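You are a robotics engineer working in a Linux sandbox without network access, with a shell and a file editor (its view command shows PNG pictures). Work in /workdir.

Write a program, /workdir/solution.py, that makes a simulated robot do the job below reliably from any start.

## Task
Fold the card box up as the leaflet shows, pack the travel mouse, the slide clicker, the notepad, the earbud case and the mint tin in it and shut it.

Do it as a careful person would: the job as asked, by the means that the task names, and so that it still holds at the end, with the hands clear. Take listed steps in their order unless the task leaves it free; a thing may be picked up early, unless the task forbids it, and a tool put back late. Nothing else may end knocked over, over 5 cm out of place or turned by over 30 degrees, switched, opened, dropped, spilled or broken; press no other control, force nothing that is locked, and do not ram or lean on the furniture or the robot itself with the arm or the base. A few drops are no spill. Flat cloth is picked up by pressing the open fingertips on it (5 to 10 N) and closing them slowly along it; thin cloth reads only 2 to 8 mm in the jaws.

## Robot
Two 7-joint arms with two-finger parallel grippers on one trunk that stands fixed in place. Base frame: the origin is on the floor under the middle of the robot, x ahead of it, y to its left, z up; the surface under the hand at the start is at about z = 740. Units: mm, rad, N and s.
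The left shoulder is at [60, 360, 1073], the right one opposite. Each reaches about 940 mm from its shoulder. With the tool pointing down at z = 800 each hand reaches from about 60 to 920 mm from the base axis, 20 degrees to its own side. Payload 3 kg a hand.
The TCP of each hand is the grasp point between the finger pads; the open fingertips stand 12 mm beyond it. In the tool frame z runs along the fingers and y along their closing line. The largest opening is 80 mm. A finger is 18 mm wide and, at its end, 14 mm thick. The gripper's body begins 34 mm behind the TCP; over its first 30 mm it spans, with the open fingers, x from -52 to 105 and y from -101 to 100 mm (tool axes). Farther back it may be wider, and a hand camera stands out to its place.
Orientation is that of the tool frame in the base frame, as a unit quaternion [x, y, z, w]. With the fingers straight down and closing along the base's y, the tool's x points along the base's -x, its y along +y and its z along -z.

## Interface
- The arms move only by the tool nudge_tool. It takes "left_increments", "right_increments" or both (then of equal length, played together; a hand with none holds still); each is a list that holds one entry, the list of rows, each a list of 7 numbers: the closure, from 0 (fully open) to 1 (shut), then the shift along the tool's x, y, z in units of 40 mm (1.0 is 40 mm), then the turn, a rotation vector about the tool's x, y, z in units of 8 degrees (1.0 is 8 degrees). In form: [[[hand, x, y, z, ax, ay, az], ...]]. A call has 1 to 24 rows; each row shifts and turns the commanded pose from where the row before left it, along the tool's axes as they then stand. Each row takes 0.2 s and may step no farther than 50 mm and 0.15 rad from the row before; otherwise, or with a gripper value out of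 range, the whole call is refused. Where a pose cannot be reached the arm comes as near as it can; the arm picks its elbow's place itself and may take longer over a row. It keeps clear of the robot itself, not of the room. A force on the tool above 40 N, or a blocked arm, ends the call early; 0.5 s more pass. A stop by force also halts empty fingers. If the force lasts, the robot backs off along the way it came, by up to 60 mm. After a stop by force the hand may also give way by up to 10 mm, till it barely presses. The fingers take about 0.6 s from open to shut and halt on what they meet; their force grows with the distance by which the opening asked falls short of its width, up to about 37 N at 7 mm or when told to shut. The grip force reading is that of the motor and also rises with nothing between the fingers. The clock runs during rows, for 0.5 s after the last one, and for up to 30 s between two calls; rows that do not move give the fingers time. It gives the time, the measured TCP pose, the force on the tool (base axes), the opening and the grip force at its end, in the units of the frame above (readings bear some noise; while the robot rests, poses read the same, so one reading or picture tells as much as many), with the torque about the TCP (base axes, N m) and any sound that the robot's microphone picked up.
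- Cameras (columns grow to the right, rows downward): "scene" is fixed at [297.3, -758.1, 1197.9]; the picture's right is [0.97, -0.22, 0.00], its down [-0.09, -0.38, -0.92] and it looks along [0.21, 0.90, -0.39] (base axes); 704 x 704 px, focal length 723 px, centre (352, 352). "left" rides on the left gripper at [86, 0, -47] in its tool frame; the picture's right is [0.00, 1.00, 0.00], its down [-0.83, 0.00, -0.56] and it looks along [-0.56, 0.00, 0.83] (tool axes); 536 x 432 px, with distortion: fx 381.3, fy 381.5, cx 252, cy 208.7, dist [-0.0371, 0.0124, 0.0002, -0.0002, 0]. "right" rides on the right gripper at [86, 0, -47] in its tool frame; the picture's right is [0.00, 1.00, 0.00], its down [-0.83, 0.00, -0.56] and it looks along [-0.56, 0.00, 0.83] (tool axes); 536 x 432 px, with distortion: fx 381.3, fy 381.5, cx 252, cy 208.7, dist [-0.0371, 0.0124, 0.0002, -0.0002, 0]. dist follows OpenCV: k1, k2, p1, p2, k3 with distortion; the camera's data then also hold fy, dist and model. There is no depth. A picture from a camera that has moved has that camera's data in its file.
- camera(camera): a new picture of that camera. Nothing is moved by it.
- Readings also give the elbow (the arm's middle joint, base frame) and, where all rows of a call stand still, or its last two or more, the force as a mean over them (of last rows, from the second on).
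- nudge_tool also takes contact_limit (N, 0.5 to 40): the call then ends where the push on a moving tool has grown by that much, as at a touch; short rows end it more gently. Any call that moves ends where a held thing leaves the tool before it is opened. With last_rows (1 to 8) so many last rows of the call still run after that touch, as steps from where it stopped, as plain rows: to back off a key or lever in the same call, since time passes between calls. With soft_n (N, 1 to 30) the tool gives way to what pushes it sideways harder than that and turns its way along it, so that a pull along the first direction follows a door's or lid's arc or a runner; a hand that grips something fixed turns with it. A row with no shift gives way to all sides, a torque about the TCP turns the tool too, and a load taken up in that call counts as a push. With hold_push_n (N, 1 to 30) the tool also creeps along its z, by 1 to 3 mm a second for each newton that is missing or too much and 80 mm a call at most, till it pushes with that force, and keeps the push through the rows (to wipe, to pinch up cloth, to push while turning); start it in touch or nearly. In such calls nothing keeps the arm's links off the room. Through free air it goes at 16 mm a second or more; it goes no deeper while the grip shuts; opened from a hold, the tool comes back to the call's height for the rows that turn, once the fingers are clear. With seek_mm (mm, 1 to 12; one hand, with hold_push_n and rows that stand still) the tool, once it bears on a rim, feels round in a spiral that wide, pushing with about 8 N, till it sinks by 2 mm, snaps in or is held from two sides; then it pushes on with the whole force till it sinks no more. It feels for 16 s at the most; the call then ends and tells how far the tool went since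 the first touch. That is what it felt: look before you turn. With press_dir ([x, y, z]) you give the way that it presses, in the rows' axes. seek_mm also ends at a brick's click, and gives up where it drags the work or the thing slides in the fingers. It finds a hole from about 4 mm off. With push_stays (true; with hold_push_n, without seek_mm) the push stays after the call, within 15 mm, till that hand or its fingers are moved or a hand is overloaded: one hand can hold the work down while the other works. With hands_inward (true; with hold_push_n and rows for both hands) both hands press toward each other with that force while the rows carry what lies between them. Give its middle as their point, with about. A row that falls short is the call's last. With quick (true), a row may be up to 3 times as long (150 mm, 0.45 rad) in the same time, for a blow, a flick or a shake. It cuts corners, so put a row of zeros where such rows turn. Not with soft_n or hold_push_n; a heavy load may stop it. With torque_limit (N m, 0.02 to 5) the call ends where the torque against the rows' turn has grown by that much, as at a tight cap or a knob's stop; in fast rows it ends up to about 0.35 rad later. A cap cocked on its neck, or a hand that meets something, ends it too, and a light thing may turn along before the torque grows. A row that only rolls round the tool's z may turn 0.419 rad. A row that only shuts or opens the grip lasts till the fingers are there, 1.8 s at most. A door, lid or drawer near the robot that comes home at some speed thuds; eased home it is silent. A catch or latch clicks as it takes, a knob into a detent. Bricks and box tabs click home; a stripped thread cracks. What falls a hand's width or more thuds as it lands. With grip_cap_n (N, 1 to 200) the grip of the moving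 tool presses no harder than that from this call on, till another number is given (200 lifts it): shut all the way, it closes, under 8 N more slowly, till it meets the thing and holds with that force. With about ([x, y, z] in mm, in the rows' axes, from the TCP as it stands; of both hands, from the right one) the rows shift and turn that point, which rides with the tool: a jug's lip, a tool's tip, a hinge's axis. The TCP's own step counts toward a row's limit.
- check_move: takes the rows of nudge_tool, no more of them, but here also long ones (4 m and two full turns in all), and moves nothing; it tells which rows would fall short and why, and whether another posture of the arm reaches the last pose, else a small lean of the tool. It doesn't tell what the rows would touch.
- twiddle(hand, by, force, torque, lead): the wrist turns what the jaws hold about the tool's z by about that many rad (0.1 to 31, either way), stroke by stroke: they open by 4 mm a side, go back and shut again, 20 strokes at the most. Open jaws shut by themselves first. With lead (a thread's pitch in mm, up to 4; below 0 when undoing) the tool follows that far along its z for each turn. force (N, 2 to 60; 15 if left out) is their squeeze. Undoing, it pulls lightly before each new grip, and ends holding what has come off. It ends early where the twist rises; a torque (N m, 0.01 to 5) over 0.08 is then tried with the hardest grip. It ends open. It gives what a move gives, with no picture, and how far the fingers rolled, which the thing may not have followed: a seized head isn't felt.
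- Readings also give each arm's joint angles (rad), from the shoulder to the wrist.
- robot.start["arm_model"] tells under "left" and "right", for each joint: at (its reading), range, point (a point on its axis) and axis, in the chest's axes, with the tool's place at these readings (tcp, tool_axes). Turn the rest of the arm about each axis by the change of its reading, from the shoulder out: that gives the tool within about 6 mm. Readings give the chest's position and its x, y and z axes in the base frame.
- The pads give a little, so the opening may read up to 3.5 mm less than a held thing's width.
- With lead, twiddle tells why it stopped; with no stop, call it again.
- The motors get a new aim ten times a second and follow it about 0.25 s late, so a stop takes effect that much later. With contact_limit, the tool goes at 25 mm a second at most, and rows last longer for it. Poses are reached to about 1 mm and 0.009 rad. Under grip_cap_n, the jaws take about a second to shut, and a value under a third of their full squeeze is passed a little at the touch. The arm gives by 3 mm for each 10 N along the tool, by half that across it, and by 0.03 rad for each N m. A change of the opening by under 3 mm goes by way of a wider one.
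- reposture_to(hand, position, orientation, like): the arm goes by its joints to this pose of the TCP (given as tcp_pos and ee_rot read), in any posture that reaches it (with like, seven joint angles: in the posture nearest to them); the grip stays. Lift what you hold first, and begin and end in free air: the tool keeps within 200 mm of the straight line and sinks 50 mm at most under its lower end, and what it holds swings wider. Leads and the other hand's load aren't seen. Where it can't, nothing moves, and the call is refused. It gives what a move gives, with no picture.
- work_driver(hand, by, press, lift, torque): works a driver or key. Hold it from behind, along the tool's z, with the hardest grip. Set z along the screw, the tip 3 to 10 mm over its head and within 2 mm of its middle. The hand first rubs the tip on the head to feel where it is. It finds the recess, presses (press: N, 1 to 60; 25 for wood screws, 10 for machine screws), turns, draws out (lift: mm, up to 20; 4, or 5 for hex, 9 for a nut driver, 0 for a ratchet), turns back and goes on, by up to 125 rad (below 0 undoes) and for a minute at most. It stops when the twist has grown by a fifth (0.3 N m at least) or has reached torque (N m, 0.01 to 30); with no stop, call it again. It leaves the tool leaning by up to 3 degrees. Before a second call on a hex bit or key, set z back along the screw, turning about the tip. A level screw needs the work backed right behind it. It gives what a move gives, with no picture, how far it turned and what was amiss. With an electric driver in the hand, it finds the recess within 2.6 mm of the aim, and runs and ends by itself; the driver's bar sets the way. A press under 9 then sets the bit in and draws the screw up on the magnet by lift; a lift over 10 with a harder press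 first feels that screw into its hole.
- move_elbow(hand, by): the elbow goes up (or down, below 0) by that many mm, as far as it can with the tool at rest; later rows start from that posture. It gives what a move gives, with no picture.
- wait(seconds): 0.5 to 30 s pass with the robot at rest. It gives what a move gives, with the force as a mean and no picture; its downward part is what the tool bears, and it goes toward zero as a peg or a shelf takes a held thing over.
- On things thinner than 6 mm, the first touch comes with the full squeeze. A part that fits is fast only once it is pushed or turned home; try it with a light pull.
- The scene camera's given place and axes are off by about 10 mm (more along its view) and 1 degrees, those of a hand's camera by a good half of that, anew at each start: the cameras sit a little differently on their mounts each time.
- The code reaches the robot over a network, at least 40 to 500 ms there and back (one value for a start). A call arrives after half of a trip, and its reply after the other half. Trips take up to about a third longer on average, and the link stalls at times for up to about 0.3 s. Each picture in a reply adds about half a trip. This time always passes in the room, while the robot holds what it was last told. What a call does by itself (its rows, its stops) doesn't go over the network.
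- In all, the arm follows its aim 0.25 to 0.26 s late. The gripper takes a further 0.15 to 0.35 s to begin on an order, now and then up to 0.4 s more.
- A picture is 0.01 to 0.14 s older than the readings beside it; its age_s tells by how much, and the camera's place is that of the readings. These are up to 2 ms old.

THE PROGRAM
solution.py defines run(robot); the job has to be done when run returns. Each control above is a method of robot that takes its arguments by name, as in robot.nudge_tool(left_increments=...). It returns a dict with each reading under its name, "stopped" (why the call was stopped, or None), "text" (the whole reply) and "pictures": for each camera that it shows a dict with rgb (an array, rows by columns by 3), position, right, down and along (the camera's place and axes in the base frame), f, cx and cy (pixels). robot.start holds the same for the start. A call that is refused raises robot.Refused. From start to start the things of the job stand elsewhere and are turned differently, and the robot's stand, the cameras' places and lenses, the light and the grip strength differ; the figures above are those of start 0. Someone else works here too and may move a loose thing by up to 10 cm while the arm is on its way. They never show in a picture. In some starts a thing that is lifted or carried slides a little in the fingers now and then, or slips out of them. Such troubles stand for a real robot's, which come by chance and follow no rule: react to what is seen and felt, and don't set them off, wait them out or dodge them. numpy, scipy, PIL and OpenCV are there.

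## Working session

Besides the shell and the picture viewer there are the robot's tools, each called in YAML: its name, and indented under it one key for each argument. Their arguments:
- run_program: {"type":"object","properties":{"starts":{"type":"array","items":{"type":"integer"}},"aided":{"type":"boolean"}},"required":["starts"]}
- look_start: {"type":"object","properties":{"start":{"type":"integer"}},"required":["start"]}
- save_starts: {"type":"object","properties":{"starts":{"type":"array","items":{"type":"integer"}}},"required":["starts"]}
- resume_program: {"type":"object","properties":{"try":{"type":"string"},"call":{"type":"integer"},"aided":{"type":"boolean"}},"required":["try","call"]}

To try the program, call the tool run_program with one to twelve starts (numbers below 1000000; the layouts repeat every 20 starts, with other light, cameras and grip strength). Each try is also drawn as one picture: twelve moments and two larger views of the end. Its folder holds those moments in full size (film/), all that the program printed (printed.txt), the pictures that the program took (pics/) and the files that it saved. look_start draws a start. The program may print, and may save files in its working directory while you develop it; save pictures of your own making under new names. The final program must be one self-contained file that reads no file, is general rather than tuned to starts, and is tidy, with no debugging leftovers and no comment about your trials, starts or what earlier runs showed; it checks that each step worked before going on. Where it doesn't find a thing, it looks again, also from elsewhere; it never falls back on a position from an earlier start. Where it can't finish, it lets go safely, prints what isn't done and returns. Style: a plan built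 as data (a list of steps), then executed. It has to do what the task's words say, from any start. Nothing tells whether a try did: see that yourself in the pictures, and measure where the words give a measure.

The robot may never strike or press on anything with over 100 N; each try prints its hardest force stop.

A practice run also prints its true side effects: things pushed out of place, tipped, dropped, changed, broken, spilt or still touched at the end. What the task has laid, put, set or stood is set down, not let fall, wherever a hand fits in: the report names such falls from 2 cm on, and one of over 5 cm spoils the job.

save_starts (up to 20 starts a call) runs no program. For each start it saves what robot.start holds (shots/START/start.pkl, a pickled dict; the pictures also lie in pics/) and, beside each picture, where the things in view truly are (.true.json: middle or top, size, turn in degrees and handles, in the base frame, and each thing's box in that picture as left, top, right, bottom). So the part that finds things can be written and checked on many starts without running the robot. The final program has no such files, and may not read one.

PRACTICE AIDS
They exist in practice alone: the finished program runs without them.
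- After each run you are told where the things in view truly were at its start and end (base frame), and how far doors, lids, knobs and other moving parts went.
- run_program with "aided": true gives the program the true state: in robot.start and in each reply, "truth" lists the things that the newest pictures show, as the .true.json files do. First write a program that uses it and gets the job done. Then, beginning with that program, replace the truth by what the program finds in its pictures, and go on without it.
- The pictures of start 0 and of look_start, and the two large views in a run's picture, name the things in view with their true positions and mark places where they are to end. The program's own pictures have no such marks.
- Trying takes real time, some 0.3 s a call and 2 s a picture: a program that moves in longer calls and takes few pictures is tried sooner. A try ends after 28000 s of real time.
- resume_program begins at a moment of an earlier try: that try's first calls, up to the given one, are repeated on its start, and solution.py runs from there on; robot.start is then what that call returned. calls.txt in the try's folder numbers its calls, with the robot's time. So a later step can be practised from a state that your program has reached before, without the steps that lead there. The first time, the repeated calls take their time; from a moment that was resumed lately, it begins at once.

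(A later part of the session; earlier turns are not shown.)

```bash
cd /workdir; cat src/b_sight.py
```

```text
# ---------------------------------------------------------------- pictures

def ramp(value, low, high):
    return np.clip((value - low) / (high - low), 0, 1)


def resample(loop, spacing):
    """Points along a closed polygon, about `spacing` apart, with the unit vectors of their sides."""
    sides = np.roll(loop, -1, 0) - loop
    lengths = np.linalg.norm(sides, axis=1)
    ends = np.cumsum(lengths)
    along = np.arange(spacing / 2, ends[-1], spacing)
    side = np.searchsorted(ends, along)
    direction = sides[side] / lengths[side, None]
    return loop[side] + direction * (along - ends[side] + lengths[side])[:, None], direction


class Lens:
    """What is learnt about a hand's camera: how it sits on its mount, and how it shows grey."""

    def __init__(self):
        self.mount = np.zeros(6)        # turn (degrees) and shift, in the camera's axes
        self.grey = None

    def learn_grey(self, rgb):
        pixels = cv2.blur(rgb, (5, 5))[::4, ::4].reshape(-1, 3)
        pixels = pixels[(pixels[:, 1] > np.median(pixels[:, 1])) & (pixels.max(1) < 245)]
        tints = np.log(pixels / pixels[:, 1:2])
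        tint = vec(0.02, 0, -0.12)
        for radius in (0.2, 0.15, 0.12, 0.1, 0.08):
            near = np.linalg.norm(tints - tint, axis=1) < radius
            tint = np.median(tints[near], 0) if near.any() else tint
        self.grey = np.exp(tint).astype(np.float32)


class View:
    """A hand camera's picture, white-balanced, with the means to project into it."""

    def __init__(self, picture, lens, hand, other_hand):
        self.camera, self.lens = picture, lens
        rgb = picture['rgb'].astype(np.float32) + 2
        if lens.grey is None:
            lens.learn_grey(rgb)
        self.sharp = cv2.GaussianBlur(rgb, (0, 0), 0.7) / lens.grey
        self.soft = np.log(cv2.GaussianBlur(rgb, (0, 0), 1.2) / lens.grey)
        self.maps = {}
        self.free = np.ones(rgb.shape[:2], np.float32)
        for side in (-1, 1):
            finger = [(x, side * (hand.gap / 2 + y), z) for x in (-11, 11)
                      for y, z in ((-2, 14), (17, 14), (-2, -30), (45, -30))]
            self.hide(Frame(hand.p, hand.R).point(finger))
        for low, high in hand_blocks(other_hand.gap):
            self.hide(Frame(other_hand.p, other_hand.R).point(list(product(*zip(low - 4, high + 4)))))

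    def hide(self, corners):
        """Leave out the part of the picture that a body with these corners covers."""
        if self.frame().local(corners)[:, 2].min() > 5:
            cv2.fillConvexPoly(self.free, cv2.convexHull(self.project(corners).astype(np.int32)), 0)

    def frame(self, mount=None):
        mount = self.lens.mount if mount is None else mount
        axes = np.column_stack([self.camera[k] for k in ('right', 'down', 'along')])
        return Frame(self.camera['position'] + axes @ mount[3:], axes @ from_rotvec(np.radians(mount[:3])))

    def project(self, points, mount=None):
        c = self.camera
        p = self.frame(mount).local(points)
        depth = np.maximum(p[..., 2], 5)
        x, y = p[..., 0] / depth, p[..., 1] / depth
        k1, k2, p1, p2, k3 = c.get('dist', np.zeros(5))
        r2 = np.minimum(x * x + y * y, 1.5)
        radial = 1 + r2 * (k1 + r2 * (k2 + r2 * k3))
        x, y = (x * radial + 2 * p1 * x * y + p2 * (r2 + 2 * x * x),
                y * radial + 2 * p2 * x * y + p1 * (r2 + 2 * y * y))
        return np.stack([c['cx'] + c['f'] * x, c['cy'] + c.get('fy', c['f']) * y], -1)

    def onto(self, points, height):
        """Where the rays through these points meet the level plane at `height`."""
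        eye = self.frame().origin
        return eye + (points - eye) * ((height - eye[2]) / np.minimum(points[..., 2:] - eye[2], -1))

    @staticmethod
    def sample(image, uv):
        uv = np.asarray(uv, np.float32)
        values = cv2.remap(image, uv.reshape(-1, uv.shape[-2], 2), None, cv2.INTER_LINEAR)
        return values.reshape(uv.shape[:-1])

    def hue(self, name):
        """Two images for a colour: one with its sharp edges, one that steps by about 1 onto it."""
        if name not in self.maps:
            r, g, b = cv2.split(self.sharp)
            red, light, blue = cv2.split(self.soft)
            red, blue = red - light, blue - light
            self.maps[name] = {
                'card': lambda: (r - b, ramp(red, 0.05, 0.11) * ramp(-blue, 0.08, 0.18) * ramp(blue - 2 * -red, -0.55, -0.4)),
                'blue': lambda: (b - r, ramp(blue - red, 0.15, 0.45)),
                'yellow': lambda: (g - b, ramp(-blue - 2 * red, 0.25, 0.55)),
                'green': lambda: (g - r, ramp(-red, 0.08, 0.25) * ramp(-blue, -0.25, -0.15)),
                'black': lambda: (-g, -light / 0.7 - ramp(np.hypot(red, blue), 0.25, 0.5)),
                'white': lambda: (b, (light + blue) / 0.3),
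            }[name]()
        return self.maps[name]

    def plan(self, image, corner, cells, cell, height):
        """The image laid out on a level plane (rows along x), and which of its cells are seen."""
        x, y = np.meshgrid(*(corner[k] + cell * np.arange(cells[k]) for k in (0, 1)), indexing='ij')
        uv = self.project(np.dstack([x, y, np.full(x.shape, height)]))
        return self.sample(image, uv), self.sample(self.free, uv) > 0.99


# ---------------------------------------------------------------- shapes

SPACING = 3.0                   # between the points of an outline
ATTITUDES = [(0, 0, 0), (22, 0, 0), (0, 90, 0), (0, 0, 90)] + [      # how a fallen thing may lie: its rise and tilts
    (0, *tilts) for a in (-65, -35, 35, 65) for tilts in ((a, 0), (0, a))]
Fit = namedtuple('Fit', 'share length doubt')       # of the visible outline matched; errors of the state


class Shape:
    """A body of known form and colour. Its state is x, y, yaw, the height it rests at, and any fold angles."""

    def __init__(self, colour, state):
        self.colour, self.state = colour, np.array(state, float)

    @property
    def frame(self):
        return self.parts(self.state)[0]

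    def parts(self, state):
        return [Frame(vec(state[0], state[1], state[3]), rot(UP, state[2]))]

    def faces(self, eye):
        """The polygons that make up the shape as seen from `eye`, one for each part, in that part's axes."""
        raise NotImplementedError

    def rim(self, view):
        """Points on the visible outline: their parts, places on them, pixels and outward normals."""
        frames, rows = self.parts(self.state), []
        body = np.zeros(view.free.shape, np.float32)
        for part, face in enumerate(self.faces(view.frame().origin)):
            local, direction = resample(face, SPACING)
            uv = view.project(frames[part].point(local))
            tangent = view.project(frames[part].point(local + 0.5 * direction)) - uv
            normal = tangent[:, ::-1] * (1, -1) / (np.linalg.norm(tangent, axis=1)[:, None] + 1e-9)
            normal *= np.sign(cv2.contourArea(uv.astype(np.float32), oriented=True))
            cv2.fillPoly(body, [np.round(uv * 8).astype(np.int32)], 1, shift=3)
            rows.append((np.full(len(uv), part), local, uv, normal, np.linalg.norm(tangent, axis=1)))
        part, local, uv, normal, length = (np.concatenate(column) for column in zip(*rows))
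        across = uv[:, None] + normal[:, None] * np.array([-4.0, 3, 6, 9])[:, None]
        keep = (view.sample(body, across)[:, 1:].max(1) < 0.1) & (view.sample(view.free, across).min(1) > 0.99) & (length > 0.1)
        return part[keep], local[keep], uv[keep], normal[keep]

    def match(self, view, reach):
        """Pair the outline with the nearest edges of the shape's colour, up to `reach` pixels off."""
        part, local, uv, normal = self.rim(view)
        if not len(uv):
            return part, local, uv, normal, np.zeros(0, bool)
        offsets = np.arange(-reach - 4.0, reach + 5)
        across = uv[:, None] + normal[:, None] * offsets[:, None]
        sharp, like = (view.sample(image, across) for image in view.hue(self.colour))
        free = view.sample(view.free, across) > 0.99
        slope = sharp[:, 2:-4] - sharp[:, 4:-2]
        true_edge = (like[:, :-8] + like[:, 1:-7] - like[:, 7:-1] - like[:, 8:] > 0.9) & free[:, :-8] & free[:, 8:]
        true_edge &= (slope[:, 1:-1] >= slope[:, :-2]) & (slope[:, 1:-1] > slope[:, 2:])
        merit = slope[:, 1:-1] * true_edge * np.exp(-0.5 * (offsets[4:-4] / reach) ** 2)
        best, each = merit.argmax(1), np.arange(len(uv))
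        before, peak, after = (slope[each, best + k] for k in range(3))
        fraction = np.clip(0.5 * (before - after) / np.minimum(before - 2 * peak + after, -1e-6), -1, 1)
        edge = uv + normal * (offsets[4:-4][best] + fraction)[:, None]
        return part, local, edge, normal, merit.max(1) > 0

    def place(self, state, part, local):
        frames = self.parts(state)
        axes, origins = np.array([f.axes for f in frames]), np.array([f.origin for f in frames])
        return np.einsum('nij,nj->ni', axes[part], local) + origins[part]

    def fit(self, views, spread, reaches=(16, 10, 6, 4, 3), calibrate=False):
        """Move the state, within its `spread`, till the outline lies on the edges in the views.

        With `calibrate` the cameras' mounts are fitted too.
        """
        lenses = list({id(view.lens): view.lens for view in views}.values()) if calibrate else []
        size = len(self.state)
        prior = np.concatenate([self.state] + [np.zeros(6) for _ in lenses])
        spread = np.concatenate([spread] + [(0.7, 0.7, 0.7, 6, 6, 6) for _ in lenses])
        values = np.concatenate([self.state] + [lens.mount for lens in lenses])
        free = np.flatnonzero(spread)

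        def misfit(values):
            mounts = {id(lens): values[size + 6 * k:size + 6 * k + 6] for k, lens in enumerate(lenses)}
            return np.concatenate([
                ((view.project(self.place(values[:size], part[ok], local[ok]), mounts.get(id(view.lens))) - edge[ok]) * normal[ok]).sum(1)
                for view, (part, local, edge, normal, ok) in zip(views, matches)])

        for reach in reaches:
            matches = [self.match(view, reach) for view in views]
            error = misfit(values)
            slopes = np.column_stack([(misfit(values + 0.05 * np.eye(len(values))[k]) - error) / 0.05 for k in free])
            change = np.zeros(len(free))
            for scale in (1.0, 0.5, 0.3, 0.25):
                weight = 0.25 / (1 + ((error + slopes @ change) / max(1.0, scale * reach)) ** 2) ** 2
                normal_matrix = (slopes.T * weight) @ slopes + np.diag(spread[free] ** -2.0)
                change = np.linalg.solve(normal_matrix, (prior - values)[free] / spread[free] ** 2 - (slopes.T * weight) @ error)
            values[free] += change
            self.state = values[:size].copy()
            for k, lens in enumerate(lenses):
                lens.mount = values[size + 6 * k:size + 6 * k + 6].copy()
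        doubt = np.zeros(len(values))
        doubt[free] = np.sqrt(np.diag(np.linalg.inv(normal_matrix)))
        matched = (np.abs(misfit(values)) < max(reaches[-1] - 1.5, 2.5)).sum()
        return Fit(matched / max(sum(len(match[0]) for match in matches), 1), matched * SPACING, doubt[:size])

    def search(self, view, radius, turns, cell, count=1):
        """The states near the present one that best cover patches of the shape's colour, each with its merit."""
        present, height, found = self.state.copy(), self.state[3], []
        half = int(self.size / cell) + 8
        wide = int(radius / cell)
        like, seen = view.plan(view.hue(self.colour)[1], present[:2] - (wide + half) * cell, [2 * (wide + half) + 1] * 2, cell, height)
        if self.colour in ('black', 'white'):
            like = like - np.median(like[seen]) if seen.any() else like
        else:
            like = cv2.morphologyEx(like, cv2.MORPH_CLOSE, np.ones((15, 15))) if self.colour == 'green' else like
        like = ((np.clip(like, 0, 1) * 2 - 1) * seen).astype(np.float32)
        for turn in turns:
            self.state[2] = present[2] + turn
            body = np.zeros((2 * half + 1,) * 2, np.float32)
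            for frame, face in zip(self.parts(self.state), self.faces(view.frame().origin)):
                cells = (view.onto(frame.point(face), height)[:, :2] - present[:2]) / cell + half
                cv2.fillPoly(body, [np.round(cells[:, ::-1] * 8).astype(np.int32)], 1, shift=3)
            ring = cv2.dilate(body, np.ones((9, 9))) - body
            found.append(cv2.matchTemplate(like, body / body.sum() - ring / ring.sum(), cv2.TM_CCORR))
        self.state = present
        found, states = np.array(found), []
        for _ in range(count):
            k, i, j = np.unravel_index(found.argmax(), found.shape)
            move = np.r_[(i - wide) * cell, (j - wide) * cell, turns[k], np.zeros(len(present) - 3)]
            states.append((found[k, i, j], present + move))
            found[:, max(i - 8, 0):i + 9, max(j - 8, 0):j + 9] = -np.inf
        return states


class Solid(Shape):
    """A block whose corners are rounded with three radii. Its state ends with its tilt about its width and its length."""

    def __init__(self, colour, extent, radii, table):
        super().__init__(colour, [0, 0, 0, table, 0, 0])
        self.extent, self.radii = extent, radii = np.array(extent, float), np.array(radii, float)
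        rays = np.array([(cosd(a) * cosd(e), sind(a) * cosd(e), sind(e))
                         for a in np.arange(7.5, 360, 15) for e in (-80, -50, -25, -5, 5, 25, 50, 80)])
        self.points = np.sign(rays) * (extent / 2 - radii) + rays * radii + UP * extent[2] / 2
        self.size = 1.5 * np.linalg.norm(self.points, axis=1).max()
        self.turns = np.zeros(1) if np.all(2 * radii[:2] == extent[0]) else np.arange(0.0, 180, 12)

    @property
    def tilt(self):
        """How far it is from lying flat, either side up."""
        return abs(wrap(np.linalg.norm(self.state[4:]), 180))

    def parts(self, state):
        axes = rot(UP, state[2]) @ from_rotvec(np.radians(vec(*state[4:])))
        x, y, _ = state[:3] - axes[:, 2] * self.extent[2] / 2
        return [Frame(vec(x, y, state[3] - (self.points @ axes[2]).min()), axes)]

    def faces(self, eye):
        eye = self.frame.local(eye)
        rays = (self.points - eye) @ tool(-eye, EX + EY)
        flat = rays[:, :2] / np.maximum(rays[:, 2:], 1)
        return [self.points[cv2.convexHull(flat.astype(np.float32), returnPoints=False)[:, 0]]]

    def share(self, fit, views):
        """How much of its whole outline a fit to these views has matched."""
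        faces = [self.faces(view.frame().origin)[0] for view in views]
        return fit.length / sum(np.linalg.norm(face - np.roll(face, 1, 0), axis=1).sum() for face in faces)

    def settle(self, view):
        """Fit the thing, as it lies flat, to a view; returns how well."""
        close = np.linalg.norm(view.frame().origin - self.frame.origin) < 220       # a millimetre is several pixels
        spread = np.array([20, 20, 20 * self.turns.any(), 0, 0, 0])
        return self.share(self.fit([view], spread, (16, 12, 9, 7, 7) if close else (14, 10, 7, 5, 4)), [view])

    def spot(self, view, centres, radius, allowed=lambda place: True):
        """Look for the thing, lying flat, round the centres and move it to where it fits best; returns how well."""
        before, found, fits = self.state, [], []
        for centre in centres:
            self.state = np.array([*centre[:2], 0, before[3], 0, 0])
            found += self.search(view, radius, self.turns, 3.0, 3 + radius // 50)
        for _, self.state in best_of([(merit, state) for merit, state in found if allowed(state[:2])], 6):
            fits.append((self.settle(view), self.state))
        share, self.state = best_of([(0.0, before), *fits])[0]
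        return share

    def spot_tumbled(self, views, radius, allowed):
        """Look for the thing round its place, at any tilt, and move it to where it fits all the views best; returns how well."""
        before, fits = self.state, []
        for k, (rise, *tilt) in enumerate(ATTITUDES):
            self.state = np.r_[before[:3], before[3] + rise, tilt]
            found = self.search(views[0], radius, self.turns, 3.0, 4)
            spread = np.array([20, 20, 20, 8, 20, 20] if k else [20, 20, 20, 1, 0, 0])
            for _, self.state in [(merit, state) for merit, state in found if allowed(state[:2])][:2]:
                share = self.share(self.fit(views, spread, (18, 14, 10, 7, 5, 4, 3)), views)
                if self.state[3] > before[3] - 3:
                    fits.append((share + 0.1 * (k == 0), self.state))
        share, self.state = best_of([(0.0, before), *fits])[0]
        return share


# ---------------------------------------------------------------- the blank

Panel = namedtuple('Panel', 'parent crease out length outline')


def mirrored(half):
    return half + [(-x, y) for x, y in half[::-1]]


def blank_panels():
    """The blank as it lies flat: each panel's parent, a point of its crease, its direction, length and outline."""
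    panels = {
        'floor': Panel(None, None, None, None, mirrored([(96.5, -81.5), (96.5, 81.3)])),
        'front wall': Panel('floor', vec(0, -81.5), -EY, 49.9, mirrored([(98, -131.4), (98, -81.5)])),
        'wall top': Panel('front wall', vec(0, -131.4), -EY, 6.0, mirrored([(93.7, -137.4), (94, -131.4)])),
        'inner wall': Panel('wall top', vec(0, -137.4), -EY, 48.1, mirrored(
            [(35.4, -184.3), (37.4, -187.3), (68.4, -187.3), (71, -184.3), (90.8, -184.3), (93.6, -137.4)])),
        'back wall': Panel('floor', vec(0, 81.3), EY, 49.2, mirrored([(96, 81.3), (96, 130.5)])),
        'lid': Panel('back wall', vec(0, 130.5), EY, 152.5, mirrored([(92.7, 130.5), (92.7, 284)])),
        'lid flap': Panel('lid', vec(0, 283), EY, 40.0, mirrored([(87.2, 283.7), (75.3, 324.6)])),
    }
    for name, s in (('near', -1), ('far', 1)):
        for part, parent, crease, out, length, outline in (
                ('side', 'floor', (96.5, 0), s * EX, 48.5, [(96.5, -79.8), (145.2, -79.8), (145.2, 79.8), (96.5, 79.8)]),
                ('front ear', name + ' side', (96.5, -79.8), -EY, 58.0,
                 [(99.5, -79.8), (99.5, -138.1), (133.3, -138.1), (143.3, -118.1), (143.3, -79.8)]),
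                ('back ear', name + ' side', (96.5, 79.8), EY, 55.0,
                 [(99.5, 79.8), (99.5, 134.7), (133.3, 134.7), (143.3, 115), (143.3, 79.8)]),
                ('wing', 'lid', (92.5, 215), s * EX, 40.5,
                 [(92.5, 136.7), (100.3, 138.5), (108.6, 144.2), (116.2, 152.6), (124.9, 166.2), (132.7, 182.4),
                  (132.8, 261.1), (92.5, 277)])):
            panels[f'{name} {part}'] = Panel(parent, vec(s * crease[0], crease[1]), out, length,
                                             [(s * x, y) for x, y in outline])
    return panels


PANELS = blank_panels()
FOLD = {name: k + 3 for k, name in enumerate(PANELS) if k}


class Box(Shape):
    """The card box at any stage of folding."""

    size = 360.0

    def __init__(self, x, y, table):
        super().__init__('card', [x, y, 0, table] + [0] * len(FOLD))

    def __getitem__(self, panel):
        return self.state[FOLD[panel]]

    def __setitem__(self, panel, angle):
        self.state[FOLD[panel]] = angle

    def parts(self, state):
        frames = {'floor': super().parts(state)[0]}
        for name, k in FOLD.items():
            panel = PANELS[name]
            axis = vec(panel.out[1], -panel.out[0])
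            frames[name] = frames[panel.parent].tipped(axis, panel.crease + UP * CARD / 2, state[k])
        return list(frames.values())

    def faces(self, eye):
        """A lying panel is outlined by its near face; a standing one, whose cut edge shows, by its far face."""
        return [np.array([(x, y, CARD * ((frame.local(eye)[2] > CARD / 2) == (abs(frame.axes[2, 2]) > 0.75)))
                          for x, y in panel.outline])
                for frame, panel in zip(self.parts(self.state), PANELS.values())]

    def ear_angle(self, view, name):
        """The angle at which an ear's top edge lies on a speckled line, as the cut flutes show."""
        green = view.sharp[..., 1]
        speckle = cv2.GaussianBlur(np.abs(np.log(green / cv2.medianBlur(green, 5))), (0, 0), 1.0)
        top = np.c_[np.linspace(*PANELS[name].outline[-2:], 32)[:24], np.full(24, CARD / 2)]
        state, merits = self.state.copy(), {}
        for angle in range(-20, 130, 2):
            state[FOLD[name]] = angle
            frame = self.parts(state)[list(PANELS).index(name)]
            merits[angle] = np.median(view.sample(speckle, view.project(frame.point(top))))
        return max(merits, key=merits.get)

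    def lid_angle(self, view):
        """The angle of a lid that is nearly shut, with every other fold taken as square."""
        shut, fits = Box(0, 0, 0), []
        spread = np.r_[5, 5, 2, 0, [25 * (name == 'lid') for name in FOLD]]
        for angle in (74, 82, 90):
            shut.state = np.r_[self.state[:4], [angle if name == 'lid' else 90 for name in FOLD]]
            fits.append((shut.fit([view], spread).share, shut['lid']))
        return max(fits)[1]


# ---------------------------------------------------------------- the table

LEAFLET = vec(193, 420, 265)     # its depth, width and height as it leans
MAP_CORNER, MAP_CELLS, MAP_CELL = np.array([120.0, -600.0]), (470, 680), 2.0


def along_lines(steps, slope):
    """Shear a map so that its lines x = x0 + slope * y become rows."""
    shifts = np.round(slope * (MAP_CORNER[1] / MAP_CELL + np.arange(steps.shape[1]))).astype(int)
    return np.take_along_axis(steps, np.clip(np.arange(len(steps))[:, None] + shifts, 0, len(steps) - 1), 0)


def table_maps(view, table):
    """Maps of the table's plane: brightness against the table's own, likeness to card, and what is seen."""
    light, seen = view.plan(view.soft[..., 2], MAP_CORNER, MAP_CELLS, MAP_CELL, table)
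    red, _ = view.plan(view.soft[..., 0], MAP_CORNER, MAP_CELLS, MAP_CELL, table)
    card, _ = view.plan(view.hue('card')[1], MAP_CORNER, MAP_CELLS, MAP_CELL, table)
    grey = seen & (np.abs(red - light) < 0.1) & (light > np.log(45))
    level = np.median(light[grey]) if grey.any() else 0.0
    return light - level, card, cv2.erode(seen.astype(np.uint8), np.ones((13, 1))) > 0


def ahead(image, cells):
    """The map as it is some cells farther from the robot, averaged over four cells."""
    return np.roll(cv2.blur(image, (1, 4)), -cells, 0)


def find_table_edge(views, table):
    """A point and the direction (degrees from y) of the edge where the dark floor gives way to the table."""
    steps = 0
    for view in views:
        light, _, seen = table_maps(view, table)
        top = ramp(light, -0.65, -0.3)
        steps = np.maximum(steps, np.maximum(ahead(top, 3) - ahead(top, -1) - ahead(top, -12), 0) * seen)
    merit, x, slope = max((rows.max(), rows.argmax(), slope) for slope in np.arange(-0.1, 0.101, 0.005)
                          for rows in [along_lines(steps, slope).sum(1)])
    if merit * MAP_CELL < 150:
        raise Hitch("the table's edge was not found")
    return Frame(vec(MAP_CORNER[0] + (x + 0.5) * MAP_CELL, 0, table), rot(UP, -np.degrees(np.arctan(slope))))


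def find_leaflet(views, table, beyond):
    """The middle and the axes of the foot of the leaflet: a bright edge with a shadow before it."""
    total, count = 0, 0
    for view in views:
        light, card, seen = table_maps(view, table)
        step = np.clip(ahead(light, 4) - ahead(light, -2), 0, 0.4) * ramp(ahead(light, 4), -0.15, 0.05)
        seen &= ahead(card, -3) < 0.3
        total, count = total + (step - 0.12) * seen, count + seen
    steps = (total / np.maximum(count, 1)).astype(np.float32)
    steps[:int((beyond - MAP_CORNER[0]) / MAP_CELL)] = 0
    found = []
    for slope in np.arange(-0.3, 0.301, 0.01):
        cells = int(LEAFLET[1] / MAP_CELL / np.hypot(1, slope))
        sums = cv2.boxFilter(along_lines(steps, slope), -1, (cells, 1), normalize=False, borderType=cv2.BORDER_CONSTANT)
        i, j = np.unravel_index(sums.argmax(), sums.shape)
        x, y = MAP_CORNER + MAP_CELL * np.array([i, j])
        found.append((sums.max() * MAP_CELL, x + slope * y, y, slope))
    merit, x, y, slope = max(found)
    if merit < 15:
        raise Hitch('the leaflet was not found')
    return Frame(vec(x, y, table), rot(UP, -np.degrees(np.arctan(slope))))
```

```bash
cd /workdir; cat src/d_fold.py
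```

```text
# ---------------------------------------------------------------- moving the box

def fingertips(job, arm, Y, height):
    """The pose with both open fingertips at that height over the box's middle line."""
    return job.box.frame.pose(vec(0, Y, height + TIP), downward(-90 * arm.sign), OPEN)


@contextmanager
def held_down(job, arm, first_pose, Y, height=CARD, force=11):
    """Take an arm to its first pose, while the other holds the box down with its open fingertips."""
    holder = job.other(arm)
    for hand in (job.left, job.right):
        hand.travel(first_pose if hand is arm else fingertips(job, holder, Y, height + 25), LOW)
    pin(job, holder, Y, height, force)
    yield
    holder.shift(UP * 45)


def pin(job, arm, Y, height=CARD, force=24):
    """Bring the open fingertips down on the card."""
    arm.go(fingertips(job, arm, Y, height + 3))
    arm.go(fingertips(job, arm, Y, height - 5.5), step=2.5, rest=2)
    arm.press(force, 10)
    if arm.force[2] < 4:
        raise Hitch('the fingertips have not met the card')


def carry(job, station, *arms):
    """Move the box along the table with the hands that hold it."""
    grasps = {arm: job.box.frame.local_pose(arm.aim) for arm in arms}
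    start, ways = job.box.state[:3].copy(), {arm: [] for arm in arms}
    for share in (0.05, 0.2, 0.5, 0.8, 0.95, 1):
        job.box.state[:3] = start + (station - start) * share
        for arm, grasp in grasps.items():
            ways[arm].append(job.box.frame.pose(*grasp))
    job.rig.play(ways, step=12, turn=3, rest=1)


def tip(job, arm, axis, pivot, *angles):
    """Tip the box, which this hand holds level, about a line; returns the frame of the tipped box."""
    grasp = job.box.frame.local_pose(arm.aim)
    frames = [job.box.frame.tipped(axis, pivot, angle) for angle in angles]
    arm.go(*(frame.pose(*grasp) for frame in frames), step=15, turn=4, rest=1)
    return frames[-1]


def hold_wall(job, arm, name):
    """Pinch a standing wall from above."""
    place, heading, height = {'near side': ((-96.5, -55), 90, 41), 'far side': ((96.5, 25), -90, 41),
                              'front wall': ((0, -78.5), 0, 38)}[name]
    pose = job.box.frame.pose(vec(*place, height), downward(heading), 40)
    arm.travel(pose._replace(p=pose.p + UP * 45))
    arm.go(pose, step=15)
    arm.grip(0, grip_cap_n=20 if name == 'front wall' else 200)
    if not 1.2 < arm.gap < 13:
        raise Hitch(f'the {name} is not between the fingers')


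def let_go(arm, gap=40.0):
    arm.grip(gap, grip_cap_n=200)
    arm.shift(-arm.aim.R[:, 2] * 45)


def bring(job, station, wall):
    """Move the box to a station, unless it is there, with the right hand on one of its walls."""
    if abs(job.box.state[0] - station[0]) > 12 or not job.is_at(station, 20):
        job.park(job.left)
        hold_wall(job, job.right, wall)
        carry(job, station, job.right)
        let_go(job.right)
        job.see_box()


def slide_blank(job):
    """Draw the flat blank square to the table's edge, till its near side overhangs it; it lags behind the fingertips."""
    spots = {job.left: 215, job.right: -110}

    def on_card(arm, height):
        return job.box.frame.pose(vec(0, spots[arm], height + EDGE_TIP), downward(-90 * arm.sign) @ rot(EY, DRAG_LEAN), 0)

    for _ in range(8):
        job.see_box()
        if job.is_at(job.station(112, 200), 4):
            return
        for arm in spots:
            arm.travel(on_card(arm, 25))
        job.rig.play({arm: [on_card(arm, 10)] for arm in spots})
        job.rig.play({arm: [on_card(arm, 0)] for arm in spots}, step=2.5, rest=3)
        for arm in spots:
            arm.press(16, 8)
        if job.blank_views:
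            gauge_table(job, np.mean([arm.pos[2] for arm in spots]) - EDGE_TIP - CARD + 0.3)
        x, y, yaw = job.box.state[:3]
        aside = job.station(112, 214)
        with suppress(Hitch):
            if y < aside[1] and not job.is_at(aside, 15):
                carry(job, vec(x - 8, aside[1], yaw), *spots)
                carry(job, aside, *spots)
            carry(job, job.station(112, 200), *spots)
        job.rig.play({arm: [Pose(arm.aim.p + UP * 40, arm.aim.R)] for arm in spots})
    raise Hitch('the blank does not follow the fingertips')


def gauge_table(job, height):
    """Take the table's height as felt, and fit the cameras' mounts again."""
    job.table = height
    for shape in (job.box, *job.things.values(), *job.rolls):
        shape.state[3] = height
    job.edge.origin[2] = job.leaflet.origin[2] = height
    blank = Box(0, 0, height)
    blank.state[:3] = job.blank_place
    blank.fit(job.blank_views, np.r_[20, 20, 5, 0, np.zeros(len(FOLD))], (6, 4, 3), calibrate=True)
    job.blank_views = []


# ---------------------------------------------------------------- flaps

HANDLES = {                     # where a flap's crease is worked, and the side to which the camera is turned
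    'near side': (vec(-96.5, -60), -EY), 'far side': (vec(96.5, 10), EY),
    'front wall': (vec(0, -81.5), -EX), 'inner wall': (vec(15, -137.4), -EX),
    'near wing': (vec(-92.5, 215), EY), 'far wing': (vec(92.5, 215), EY), 'lid flap': (vec(0, 283), -EX),
}


class Crease:
    """Poses at a flap, by their place out from its crease and up, and by the hand's lean toward the box."""

    def __init__(self, frame, name):
        self.frame, self.name = frame, name
        self.hinge, self.camera_side = HANDLES[name]
        self.out, self.length = PANELS[name].out, PANELS[name].length

    def at(self, out, up, lean, gap=None):
        R = rot(np.cross(self.out, UP), lean) @ tool(-UP, self.camera_side)
        return self.frame.pose(self.hinge + self.out * out + UP * up, R, gap)

    def on(self, radius, angle, push=0):
        """The jaws round the flap, that far from the crease, with the flap at that angle."""
        return self.at(radius * cosd(angle), CARD / 2 + radius * sind(angle) - push, angle - 90)

    def ledge(self, out, up, lean, gap):
        """The top of the outer finger's pad at this place."""
        return self.at(out - cosd(lean) * gap / 2 + 6 * sind(lean), up - sind(lean) * gap / 2 - 6 * cosd(lean), lean, gap)

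    def hook(self, arm, low, high, lean, gap):
        """Bring the top of the outer pad under the flap's edge, and lift it."""
        beside, under = self.length + 14, self.length - 9
        arm.travel(self.ledge(beside, low + 60, lean * (self.name != 'near wing'), gap), LOW)
        arm.go(self.ledge(beside, low, lean, gap), step=15)
        arm.go(self.ledge(under, low, lean, gap), self.ledge(under, high, lean, gap), step=8)

    def clasp(self, arm):
        arm.grip(0, grip_cap_n=200)
        if not 1.2 < arm.gap < 6:
            raise Hitch(f'the {self.name} is not between the fingers')

    def seat(self, arm):
        """Lower the held flap till its crease bears on the table; returns the height of the TCP over the crease."""
        if not arm.shift(-UP * 45, step=5, contact_limit=7):
            raise Hitch(f'the {self.name} has not come down on the table')
        return self.frame.local(arm.pos)[2] - CARD / 2


def stand_flap(job, arm, name, lean, station=None):
    """Set down the flap that the hand holds, turn it upright, take the box to a station, and let go."""
    crease = Crease(job.box.frame, name)
    radius = crease.seat(arm) / cosd(lean)
    offset = (crease.frame.local(arm.pos) - crease.hinge) @ crease.out + radius * sind(lean)
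    job.box.state[:2] += (crease.frame.axes @ crease.out)[:2] * offset
    crease.frame = job.box.frame
    arm.go(*(crease.on(radius, angle, 3) for angle in np.linspace(90 + lean, 94, 4)), rest=6)
    arm.go(crease.on(radius, 90, -1))
    if station is not None:
        carry(job, station, arm)
    let_go(arm, 50)
    job.box[name] = 50
    job.box.state[:2] -= (job.box.frame.axes @ crease.out)[:2] * 10


def lift_near_side(job):
    """Take the near side by its edge, where it overhangs the table, and stand it up."""
    slide_blank(job)
    job.park(job.left)
    crease = Crease(job.box.frame, 'near side')
    crease.hook(job.right, -2.5, 36, -17, OPEN)
    crease.clasp(job.right)
    stand_flap(job, job.right, 'near side', -17, job.station(108, 200, 400) - EX * 10)


def lift_far_side(job):
    """Tip the box over the table's edge by its near side, so that the left hand gets under the far side."""
    job.park(job.left)
    hold_wall(job, job.right, 'near side')
    carry(job, job.station(62, 200), job.right)
    tip(job, job.right, EY, vec(-62, 0), -4, -8, -11.5)
    crease = Crease(job.box.frame, 'far side')
    crease.hook(job.left, 26, 36, -17, 60)
    job.right.grip(70)
    crease.clasp(job.left)
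    job.right.go(Pose(job.right.aim.p + vec(0, -60, 50), job.box.frame.axes @ downward(90)))
    job.park(job.right)
    stand_flap(job, job.left, 'far side', -17, job.station(118, 200))


def make_room(job, name):
    """Swing the left elbow aside before the hand goes to the near wing, if that is close to the shoulder."""
    if name == 'near wing' and job.box.state[0] < 510:
        job.left.reposture(job.left.aim, swung=True)


def set_square(job, name, side, held_at):
    """Push a raised flap past its place with the shut fingertips, till it stands square by itself."""
    arm, panel = getattr(job, side), PANELS[name]
    hinge, radius = panel.crease + EY * 40 * arm.sign * (panel.parent == 'floor'), panel.length - 12

    def corner(out, up):
        return job.box.frame.pose(hinge + panel.out * (out + 14) + UP * (up + TIP), downward(-90 * arm.sign), 0)

    def against(angle):
        return corner(radius * cosd(angle) + CARD / 2 * sind(angle), CARD / 2 * (1 - cosd(angle)) + radius * sind(angle))

    top = 160 + 4 * min(job.hitches, 2)
    outside = panel.length * max(cosd(job.box[name]), 0) + 11
    make_room(job, name)
    with held_down(job, arm, corner(outside, 75), *held_at):
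        arm.go(corner(outside, 28), step=15)
        arm.go(*map(against, np.linspace(100, top, 8)), step=8)
        job.rig.wait(6)
        arm.go(*map(against, np.linspace(top, 100, 6)[1:]), corner(14, 38), corner(14, 80), step=12)
    job.box[name] = 87


def turn_ear(job, name, side, held_at):
    """Pinch an ear and turn it inward past its place, so that it stays there."""
    arm, (sx, sy) = getattr(job, side), np.sign(PANELS[name].crease[:2])
    bring(job, job.station(116, 200, 432 if arm is job.left and sx < 0 else 398), 'near side')

    def held(angle, flip, gap=None, height=38):
        along = vec(-sx * sind(angle), sy * cosd(angle))
        return job.box.frame.pose(vec(sx * 97.5, sy * 79.8, height) + along * 43, tool(-UP, along * flip), gap)

    flip = min((1, -1), key=lambda flip: abs(arm.twist(held(75, flip))))
    start = job.box[name]
    with held_down(job, arm, held(start, flip, 40, 80), *held_at):
        arm.go(held(start, flip), step=15)
        arm.grip(0, grip_cap_n=200)
        if not 1.2 < arm.gap < 6:
            raise Hitch(f'the {name} is not between the fingers')
        arm.go(*(held(angle, flip) for angle in np.linspace(start, 151, 21)[1:]))
        job.rig.wait(3)
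        arm.go(*(held(angle, flip) for angle in np.linspace(151, 88, 9)[1:]), rest=1)
        let_go(arm, 30)
    job.box[name] = 85


# ---------------------------------------------------------------- the front

def inner_crease(wall, inner):
    """Where the inner wall's crease is, out from the front crease and up, with both walls at these angles."""
    top = (wall + inner) / 2
    return np.array([49.9 * cosd(wall) + 6 * cosd(top), CARD / 2 + 49.9 * sind(wall) + 6 * sind(top)])


def lift_front(job):
    """Tip the box by its far side, take the inner wall by its edge and raise the front with it."""
    left, right = job.left, job.right
    job.park(left)
    job.see_things()
    job.park(right)
    hold_wall(job, left, 'far side')
    carry(job, job.station(141, 285), left)
    crease = Crease(tip(job, left, EY, vec(-130, 0), -6, -12, -17), 'inner wall')
    crease.hook(right, -10, 6, -25, 74)
    left.grip(60)
    crease.clasp(right)
    left.shift(UP * 45)
    job.park(left)
    crease.frame = job.box.frame
    right.go(crease.at(0, 50, 0), step=8, turn=4, rest=1)
    radius = crease.seat(right) - 3
    carry(job, job.station(122, 155), right)
    job.box['wall top'], job.box['inner wall'] = 22, 66
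    left.travel(fingertips(job, left, 262, 30))
    pin(job, left, 262)
    crease = Crease(job.box.frame, 'front wall')
    crease.hinge = crease.hinge + EX * crease.frame.local(right.pos)[0]

    def held(wall, inner, push=0):
        out, up = inner_crease(wall, inner) + radius * np.array([cosd(inner), sind(inner)])
        return crease.at(out, up - push, inner - 90)

    right.go(*(held(wall, 90 + max(wall - 20, 0) / 2, 2) for wall in (10, 20, 30, 40, 50, 60, 70, 80, 88, 96)), rest=14)
    right.go(*(held(*angles) for angles in ((80, 120), (70, 112), (60, 104), (52, 96))), rest=1)
    let_go(right, 30)
    left.shift(UP * 45)
    job.box['front wall'], job.box['wall top'], job.box['inner wall'] = 50, 11, 33


def roll_front(job):
    """Roll the inner wall over the front ears and down into the box, and press its tabs home."""
    left, right = job.left, job.right
    left.travel(fingertips(job, left, 240, 30))
    pin(job, left, 240)
    left.go(left.aim, rest=3, hold_push_n=24, push_stays=True)
    crease = Crease(job.box.frame, 'front wall')

    def rolling(wall, inner, lean, gap=None, off=0, lift=0):
        """The inner fingertip on the inner wall's back; with no gap given, the outer one at the front wall."""
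        off += CARD / 2 + max(0, 14 * sind(180 + lean - inner))
        reach = 24 if job.hitches and inner < 160 else 32          # a wall that is bent already hangs lower
        touch = inner_crease(wall, inner) + np.array([[cosd(inner), sind(inner)], [sind(inner), -cosd(inner)]]) @ (reach, off)
        gap = gap or (2.5 - touch[0]) / cosd(lean)
        out, up = touch + np.array([[cosd(lean), -sind(lean)], [sind(lean), cosd(lean)]]) @ (gap / 2, TIP)
        return crease.at(out, up + lift, lean, gap)

    right.travel(rolling(50, 95, -10, 62, 14, 45), LOW)
    right.go(rolling(50, 95, -10, 62, 14), step=15)
    narrow = 44 if job.hitches else 62          # a bent inner wall does not draw the front wall up: the outer finger has to
    right.go(*(rolling(*pose) for pose in ((50, 102, -10, 62), (61, 115, -15, 62), (72, 135, -20, 62), (82, 155, -25, narrow),
                                           (85, 168, -25, narrow))), step=10, rest=1)
    for inner, lean in ((180, -25), (200, -22), (220, -15), (238, -8), (254, 0)):
        right.go(rolling(90, inner, lean), step=5, rest=2)
    right.go(rolling(90, 270, 0)._replace(gap=0), step=5, rest=3)
    for _ in range(4):
        if right.gap > 11:
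            job.rig.wait(2)
    if not 6 < right.gap < 12:
        raise Hitch('the inner wall has not turned down')
    right.grip(0, rest=1, grip_cap_n=10)
    job.rig.sounds.clear()
    for _ in range(12):                         # the creases give way slowly under a steady push
        clicked = any('click' in sound for sound in job.rig.sounds)
        right.press(35, 34)
        job.rig.wait(6)
        if clicked:
            break
    right.shift(UP * 8, step=4)
    right.grip(36, grip_cap_n=200)
    right.shift(UP * 70)
    left.shift(UP * 45)
    for name in ('front wall', 'wall top', 'inner wall', 'near side', 'far side', 'near front ear', 'far front ear'):
        job.box[name] = 90


# ---------------------------------------------------------------- the lid

def pitch(job, station, angle):
    """Take the box to a station by its front wall and tip its lid up; returns the hand's level pose."""
    job.park(job.left)
    hold_wall(job, job.right, 'front wall')
    carry(job, station, job.right)
    level = job.right.aim
    tip(job, job.right, EX, vec(0, -83), angle / 2, angle)
    return level


def lift_lid_flap(job, name):
    """Tip the lid up, take one of its wings or its flap by the edge, and stand it up."""
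    station = job.station(110, 145) if name == 'far wing' else job.station(126, 145, 437 if name == 'lid flap' else 525)
    corners = station * (1, 1, 0) + np.array([(98, -83, 0), (95, 280, 0)]) @ job.edge.axes.T
    station[0] -= max(job.leaflet.local(corners)[:, 0].max() + 12, 0)
    level = pitch(job, station, 8 if name == 'lid flap' else 11)
    make_room(job, name)
    crease = Crease(job.box.frame, name)
    crease.hook(job.left, 25, 34, -20, OPEN)
    job.right.go(level, turn=4, rest=1)
    job.right.grip(70, grip_cap_n=200)
    crease.clasp(job.left)
    job.right.shift(UP * 45)
    stand_flap(job, job.left, name, -20)


def slanted(job, Y, height, tilt):
    """The open fingertips at this place, pointing toward +Y by `tilt`, with the camera on top."""
    along = vec(0, sind(tilt), -cosd(tilt))
    return job.box.frame.pose(vec(0, Y, height) - TIP * along, tool(along, np.sign(tilt) * EY), OPEN)


def behind_lid(job, wall, lid, distance, tilt=60):
    """The open fingertips on the lid's outside, that far from its crease, with the back wall and the lid at these angles."""
    along, inward = vec(0, cosd(wall + lid), sind(wall + lid)), vec(0, -sind(wall + lid), cosd(wall + lid))
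    touch = vec(0, 81.3 + 49.2 * cosd(wall), CARD / 2 + 49.2 * sind(wall)) + along * distance - inward * CARD / 2
    upper = vec(0, -cosd(tilt), sind(tilt))
    _, Y, height = touch - FINGER * np.tanh(8 * inward @ upper) * upper
    return slanted(job, Y, height, -tilt)


def lift_back(job):
    """Get under the lid and raise it with the back wall, so that both stay half up."""
    left, right = job.left, job.right
    level = pitch(job, job.station(max(112, 400 - job.edge.origin[0]), 145), 13)
    left.travel(slanted(job, 345, 100, -60))
    left.go(*(slanted(job, *place, -60) for place in ((345, 33), (262, 33), (262, 48))), step=15)
    right.go(level, turn=4, rest=1)
    left.go(*(behind_lid(job, 0.86 * a, 0.14 * a, np.interp(a, (25, 60), (140, 128))) for a in range(25, 106, 10)), step=20, rest=1)
    job.rig.wait(10)
    left.go(*(behind_lid(job, a, 0, 128) for a in (85, 70, 55, 40, 32)), step=20, rest=1)
    left.shift(job.box.frame.axes @ vec(0, 70))
    let_go(right, 36)
    job.box['back wall'] = 40


def on_lid(job, slope, roll, push, distance=3):
    """One fingertip, or with no roll both, on the lid near its crease; the lid is `slope` short of level."""
    along, inward = vec(0, -cosd(slope), sind(slope)), vec(0, -sind(slope), -cosd(slope))
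    place = vec(0, 81.3, 50.7 - push) + along * (distance + 47 * sind(roll)) - inward * (TIP + CARD / 2)
    return job.box.frame.pose(place, tool(inward, rot(inward, roll) @ along), OPEN)


def on_flap(job, slope, angle, distance):
    """The upper edge of the fingertips on the lid's flap, that far from its crease, with the flap at that angle."""
    crease, steep = vec(0, 81.3 - 152.5 * cosd(slope), 50.7 + 152.5 * sind(slope)), angle - slope
    touch = crease - distance * vec(0, cosd(steep), sind(steep)) + CARD / 2 * vec(0, -sind(steep), cosd(steep))
    _, Y, height = touch - FINGER * vec(0, cosd(55), sind(55))
    return slanted(job, Y, height, 55)


def swing_lid(job):
    """Swing the lid over till the back wall stands upright; the right hand keeps the box from sliding."""
    left, right = job.left, job.right
    left.travel(slanted(job, 350, 90, -60))
    right.travel(slanted(job, -120, 36, 55), LOW)
    right.go(slanted(job, -88.5, 36, 55), step=10)
    if job.box['lid'] < 25:
        left.go(behind_lid(job, job.box['back wall'] - 10, 0, 135), step=20)
        left.go(*(behind_lid(job, 0.86 * a, 0.14 * a, np.interp(a, (60, 100), (135, 100))) for a in (45, 60, 75, 90, 100)), step=20, rest=2)
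        left.go(*(behind_lid(job, 90, lid, 110 - lid, 50) for lid in (20, 30, 40)), step=15, rest=2)
        left.go(on_lid(job, 45, 0, 0, 65), on_lid(job, 42, 20, 0, 35), step=10)
    else:                                       # its crease is bent already and would give first: push at the crease
        left.go(slanted(job, 190, 42, -60), step=20)
        left.go(*(slanted(job, 84 + 49.2 * cosd(wall), 6 + 49.2 * sind(wall), -60) for wall in (45, 60, 75, 90)), step=10, rest=2)
        left.go(on_lid(job, 45, 0, 0), on_lid(job, 42, 20, 0), step=10)
    left.go(on_lid(job, 38, 40, 0), step=10, rest=2)
    left.go(on_lid(job, 30, 40, 3), on_lid(job, 24, 40, 9), step=4, rest=2)


def shut_lid(job):
    """Swing the lid over, tuck its flap in behind the front wall and press it down."""
    left, right = job.left, job.right
    job.see_box('back wall')
    swing_lid(job)
    right.go(slanted(job, -135, 40, 55), slanted(job, -135, 120, 55), on_flap(job, 22, 0, 42), step=20)
    for slope, angle, distance in ((22, 20, 40), (22, 40, 36), (22, 60, 33), (22, 80, 32), (21, 95, 32), (21, 104, 31), (18, 105, 26), (15, 105, 20), (12.5, 104, 15)):
        job.rig.play({left: [on_lid(job, slope + 2, 40, 9)], right: [on_flap(job, slope, angle, distance)]}, step=6, rest=2)
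    right.shift(job.box.frame.axes @ vec(0, -30), step=8, rest=2)
    right.shift(job.box.frame.axes @ vec(0, -50, 30))
    for slope in (11, 7, 4):
        left.go(on_lid(job, slope, 40, 9), step=5, rest=3)
    job.rig.wait(3)
    left.shift(UP * 16, step=4)
    left.shift(UP * 100, step=20)
    for name in FOLD:
        job.box[name] = 90


def press_shut(job):
    """Press the lid's front edge down, and then the front wall, so that its tabs sit fully in their slots."""
    arm = job.right
    job.park(job.left)
    arm.travel(fingertips(job, arm, -52, 85))
    arm.go(fingertips(job, arm, -52, 53.5 - 2 * job.hitches), step=4, rest=3, contact_limit=15)
    arm.shift(UP * 12, step=4)
    pin(job, arm, -82, 52.5)
    for _ in range(2):
        arm.press(34, 12)
        job.rig.wait(5)
    arm.shift(UP * 16, step=4)
    arm.shift(UP * 60)
    job.rig.wait(10)
    for name in FOLD:
        job.box[name] = 90
```

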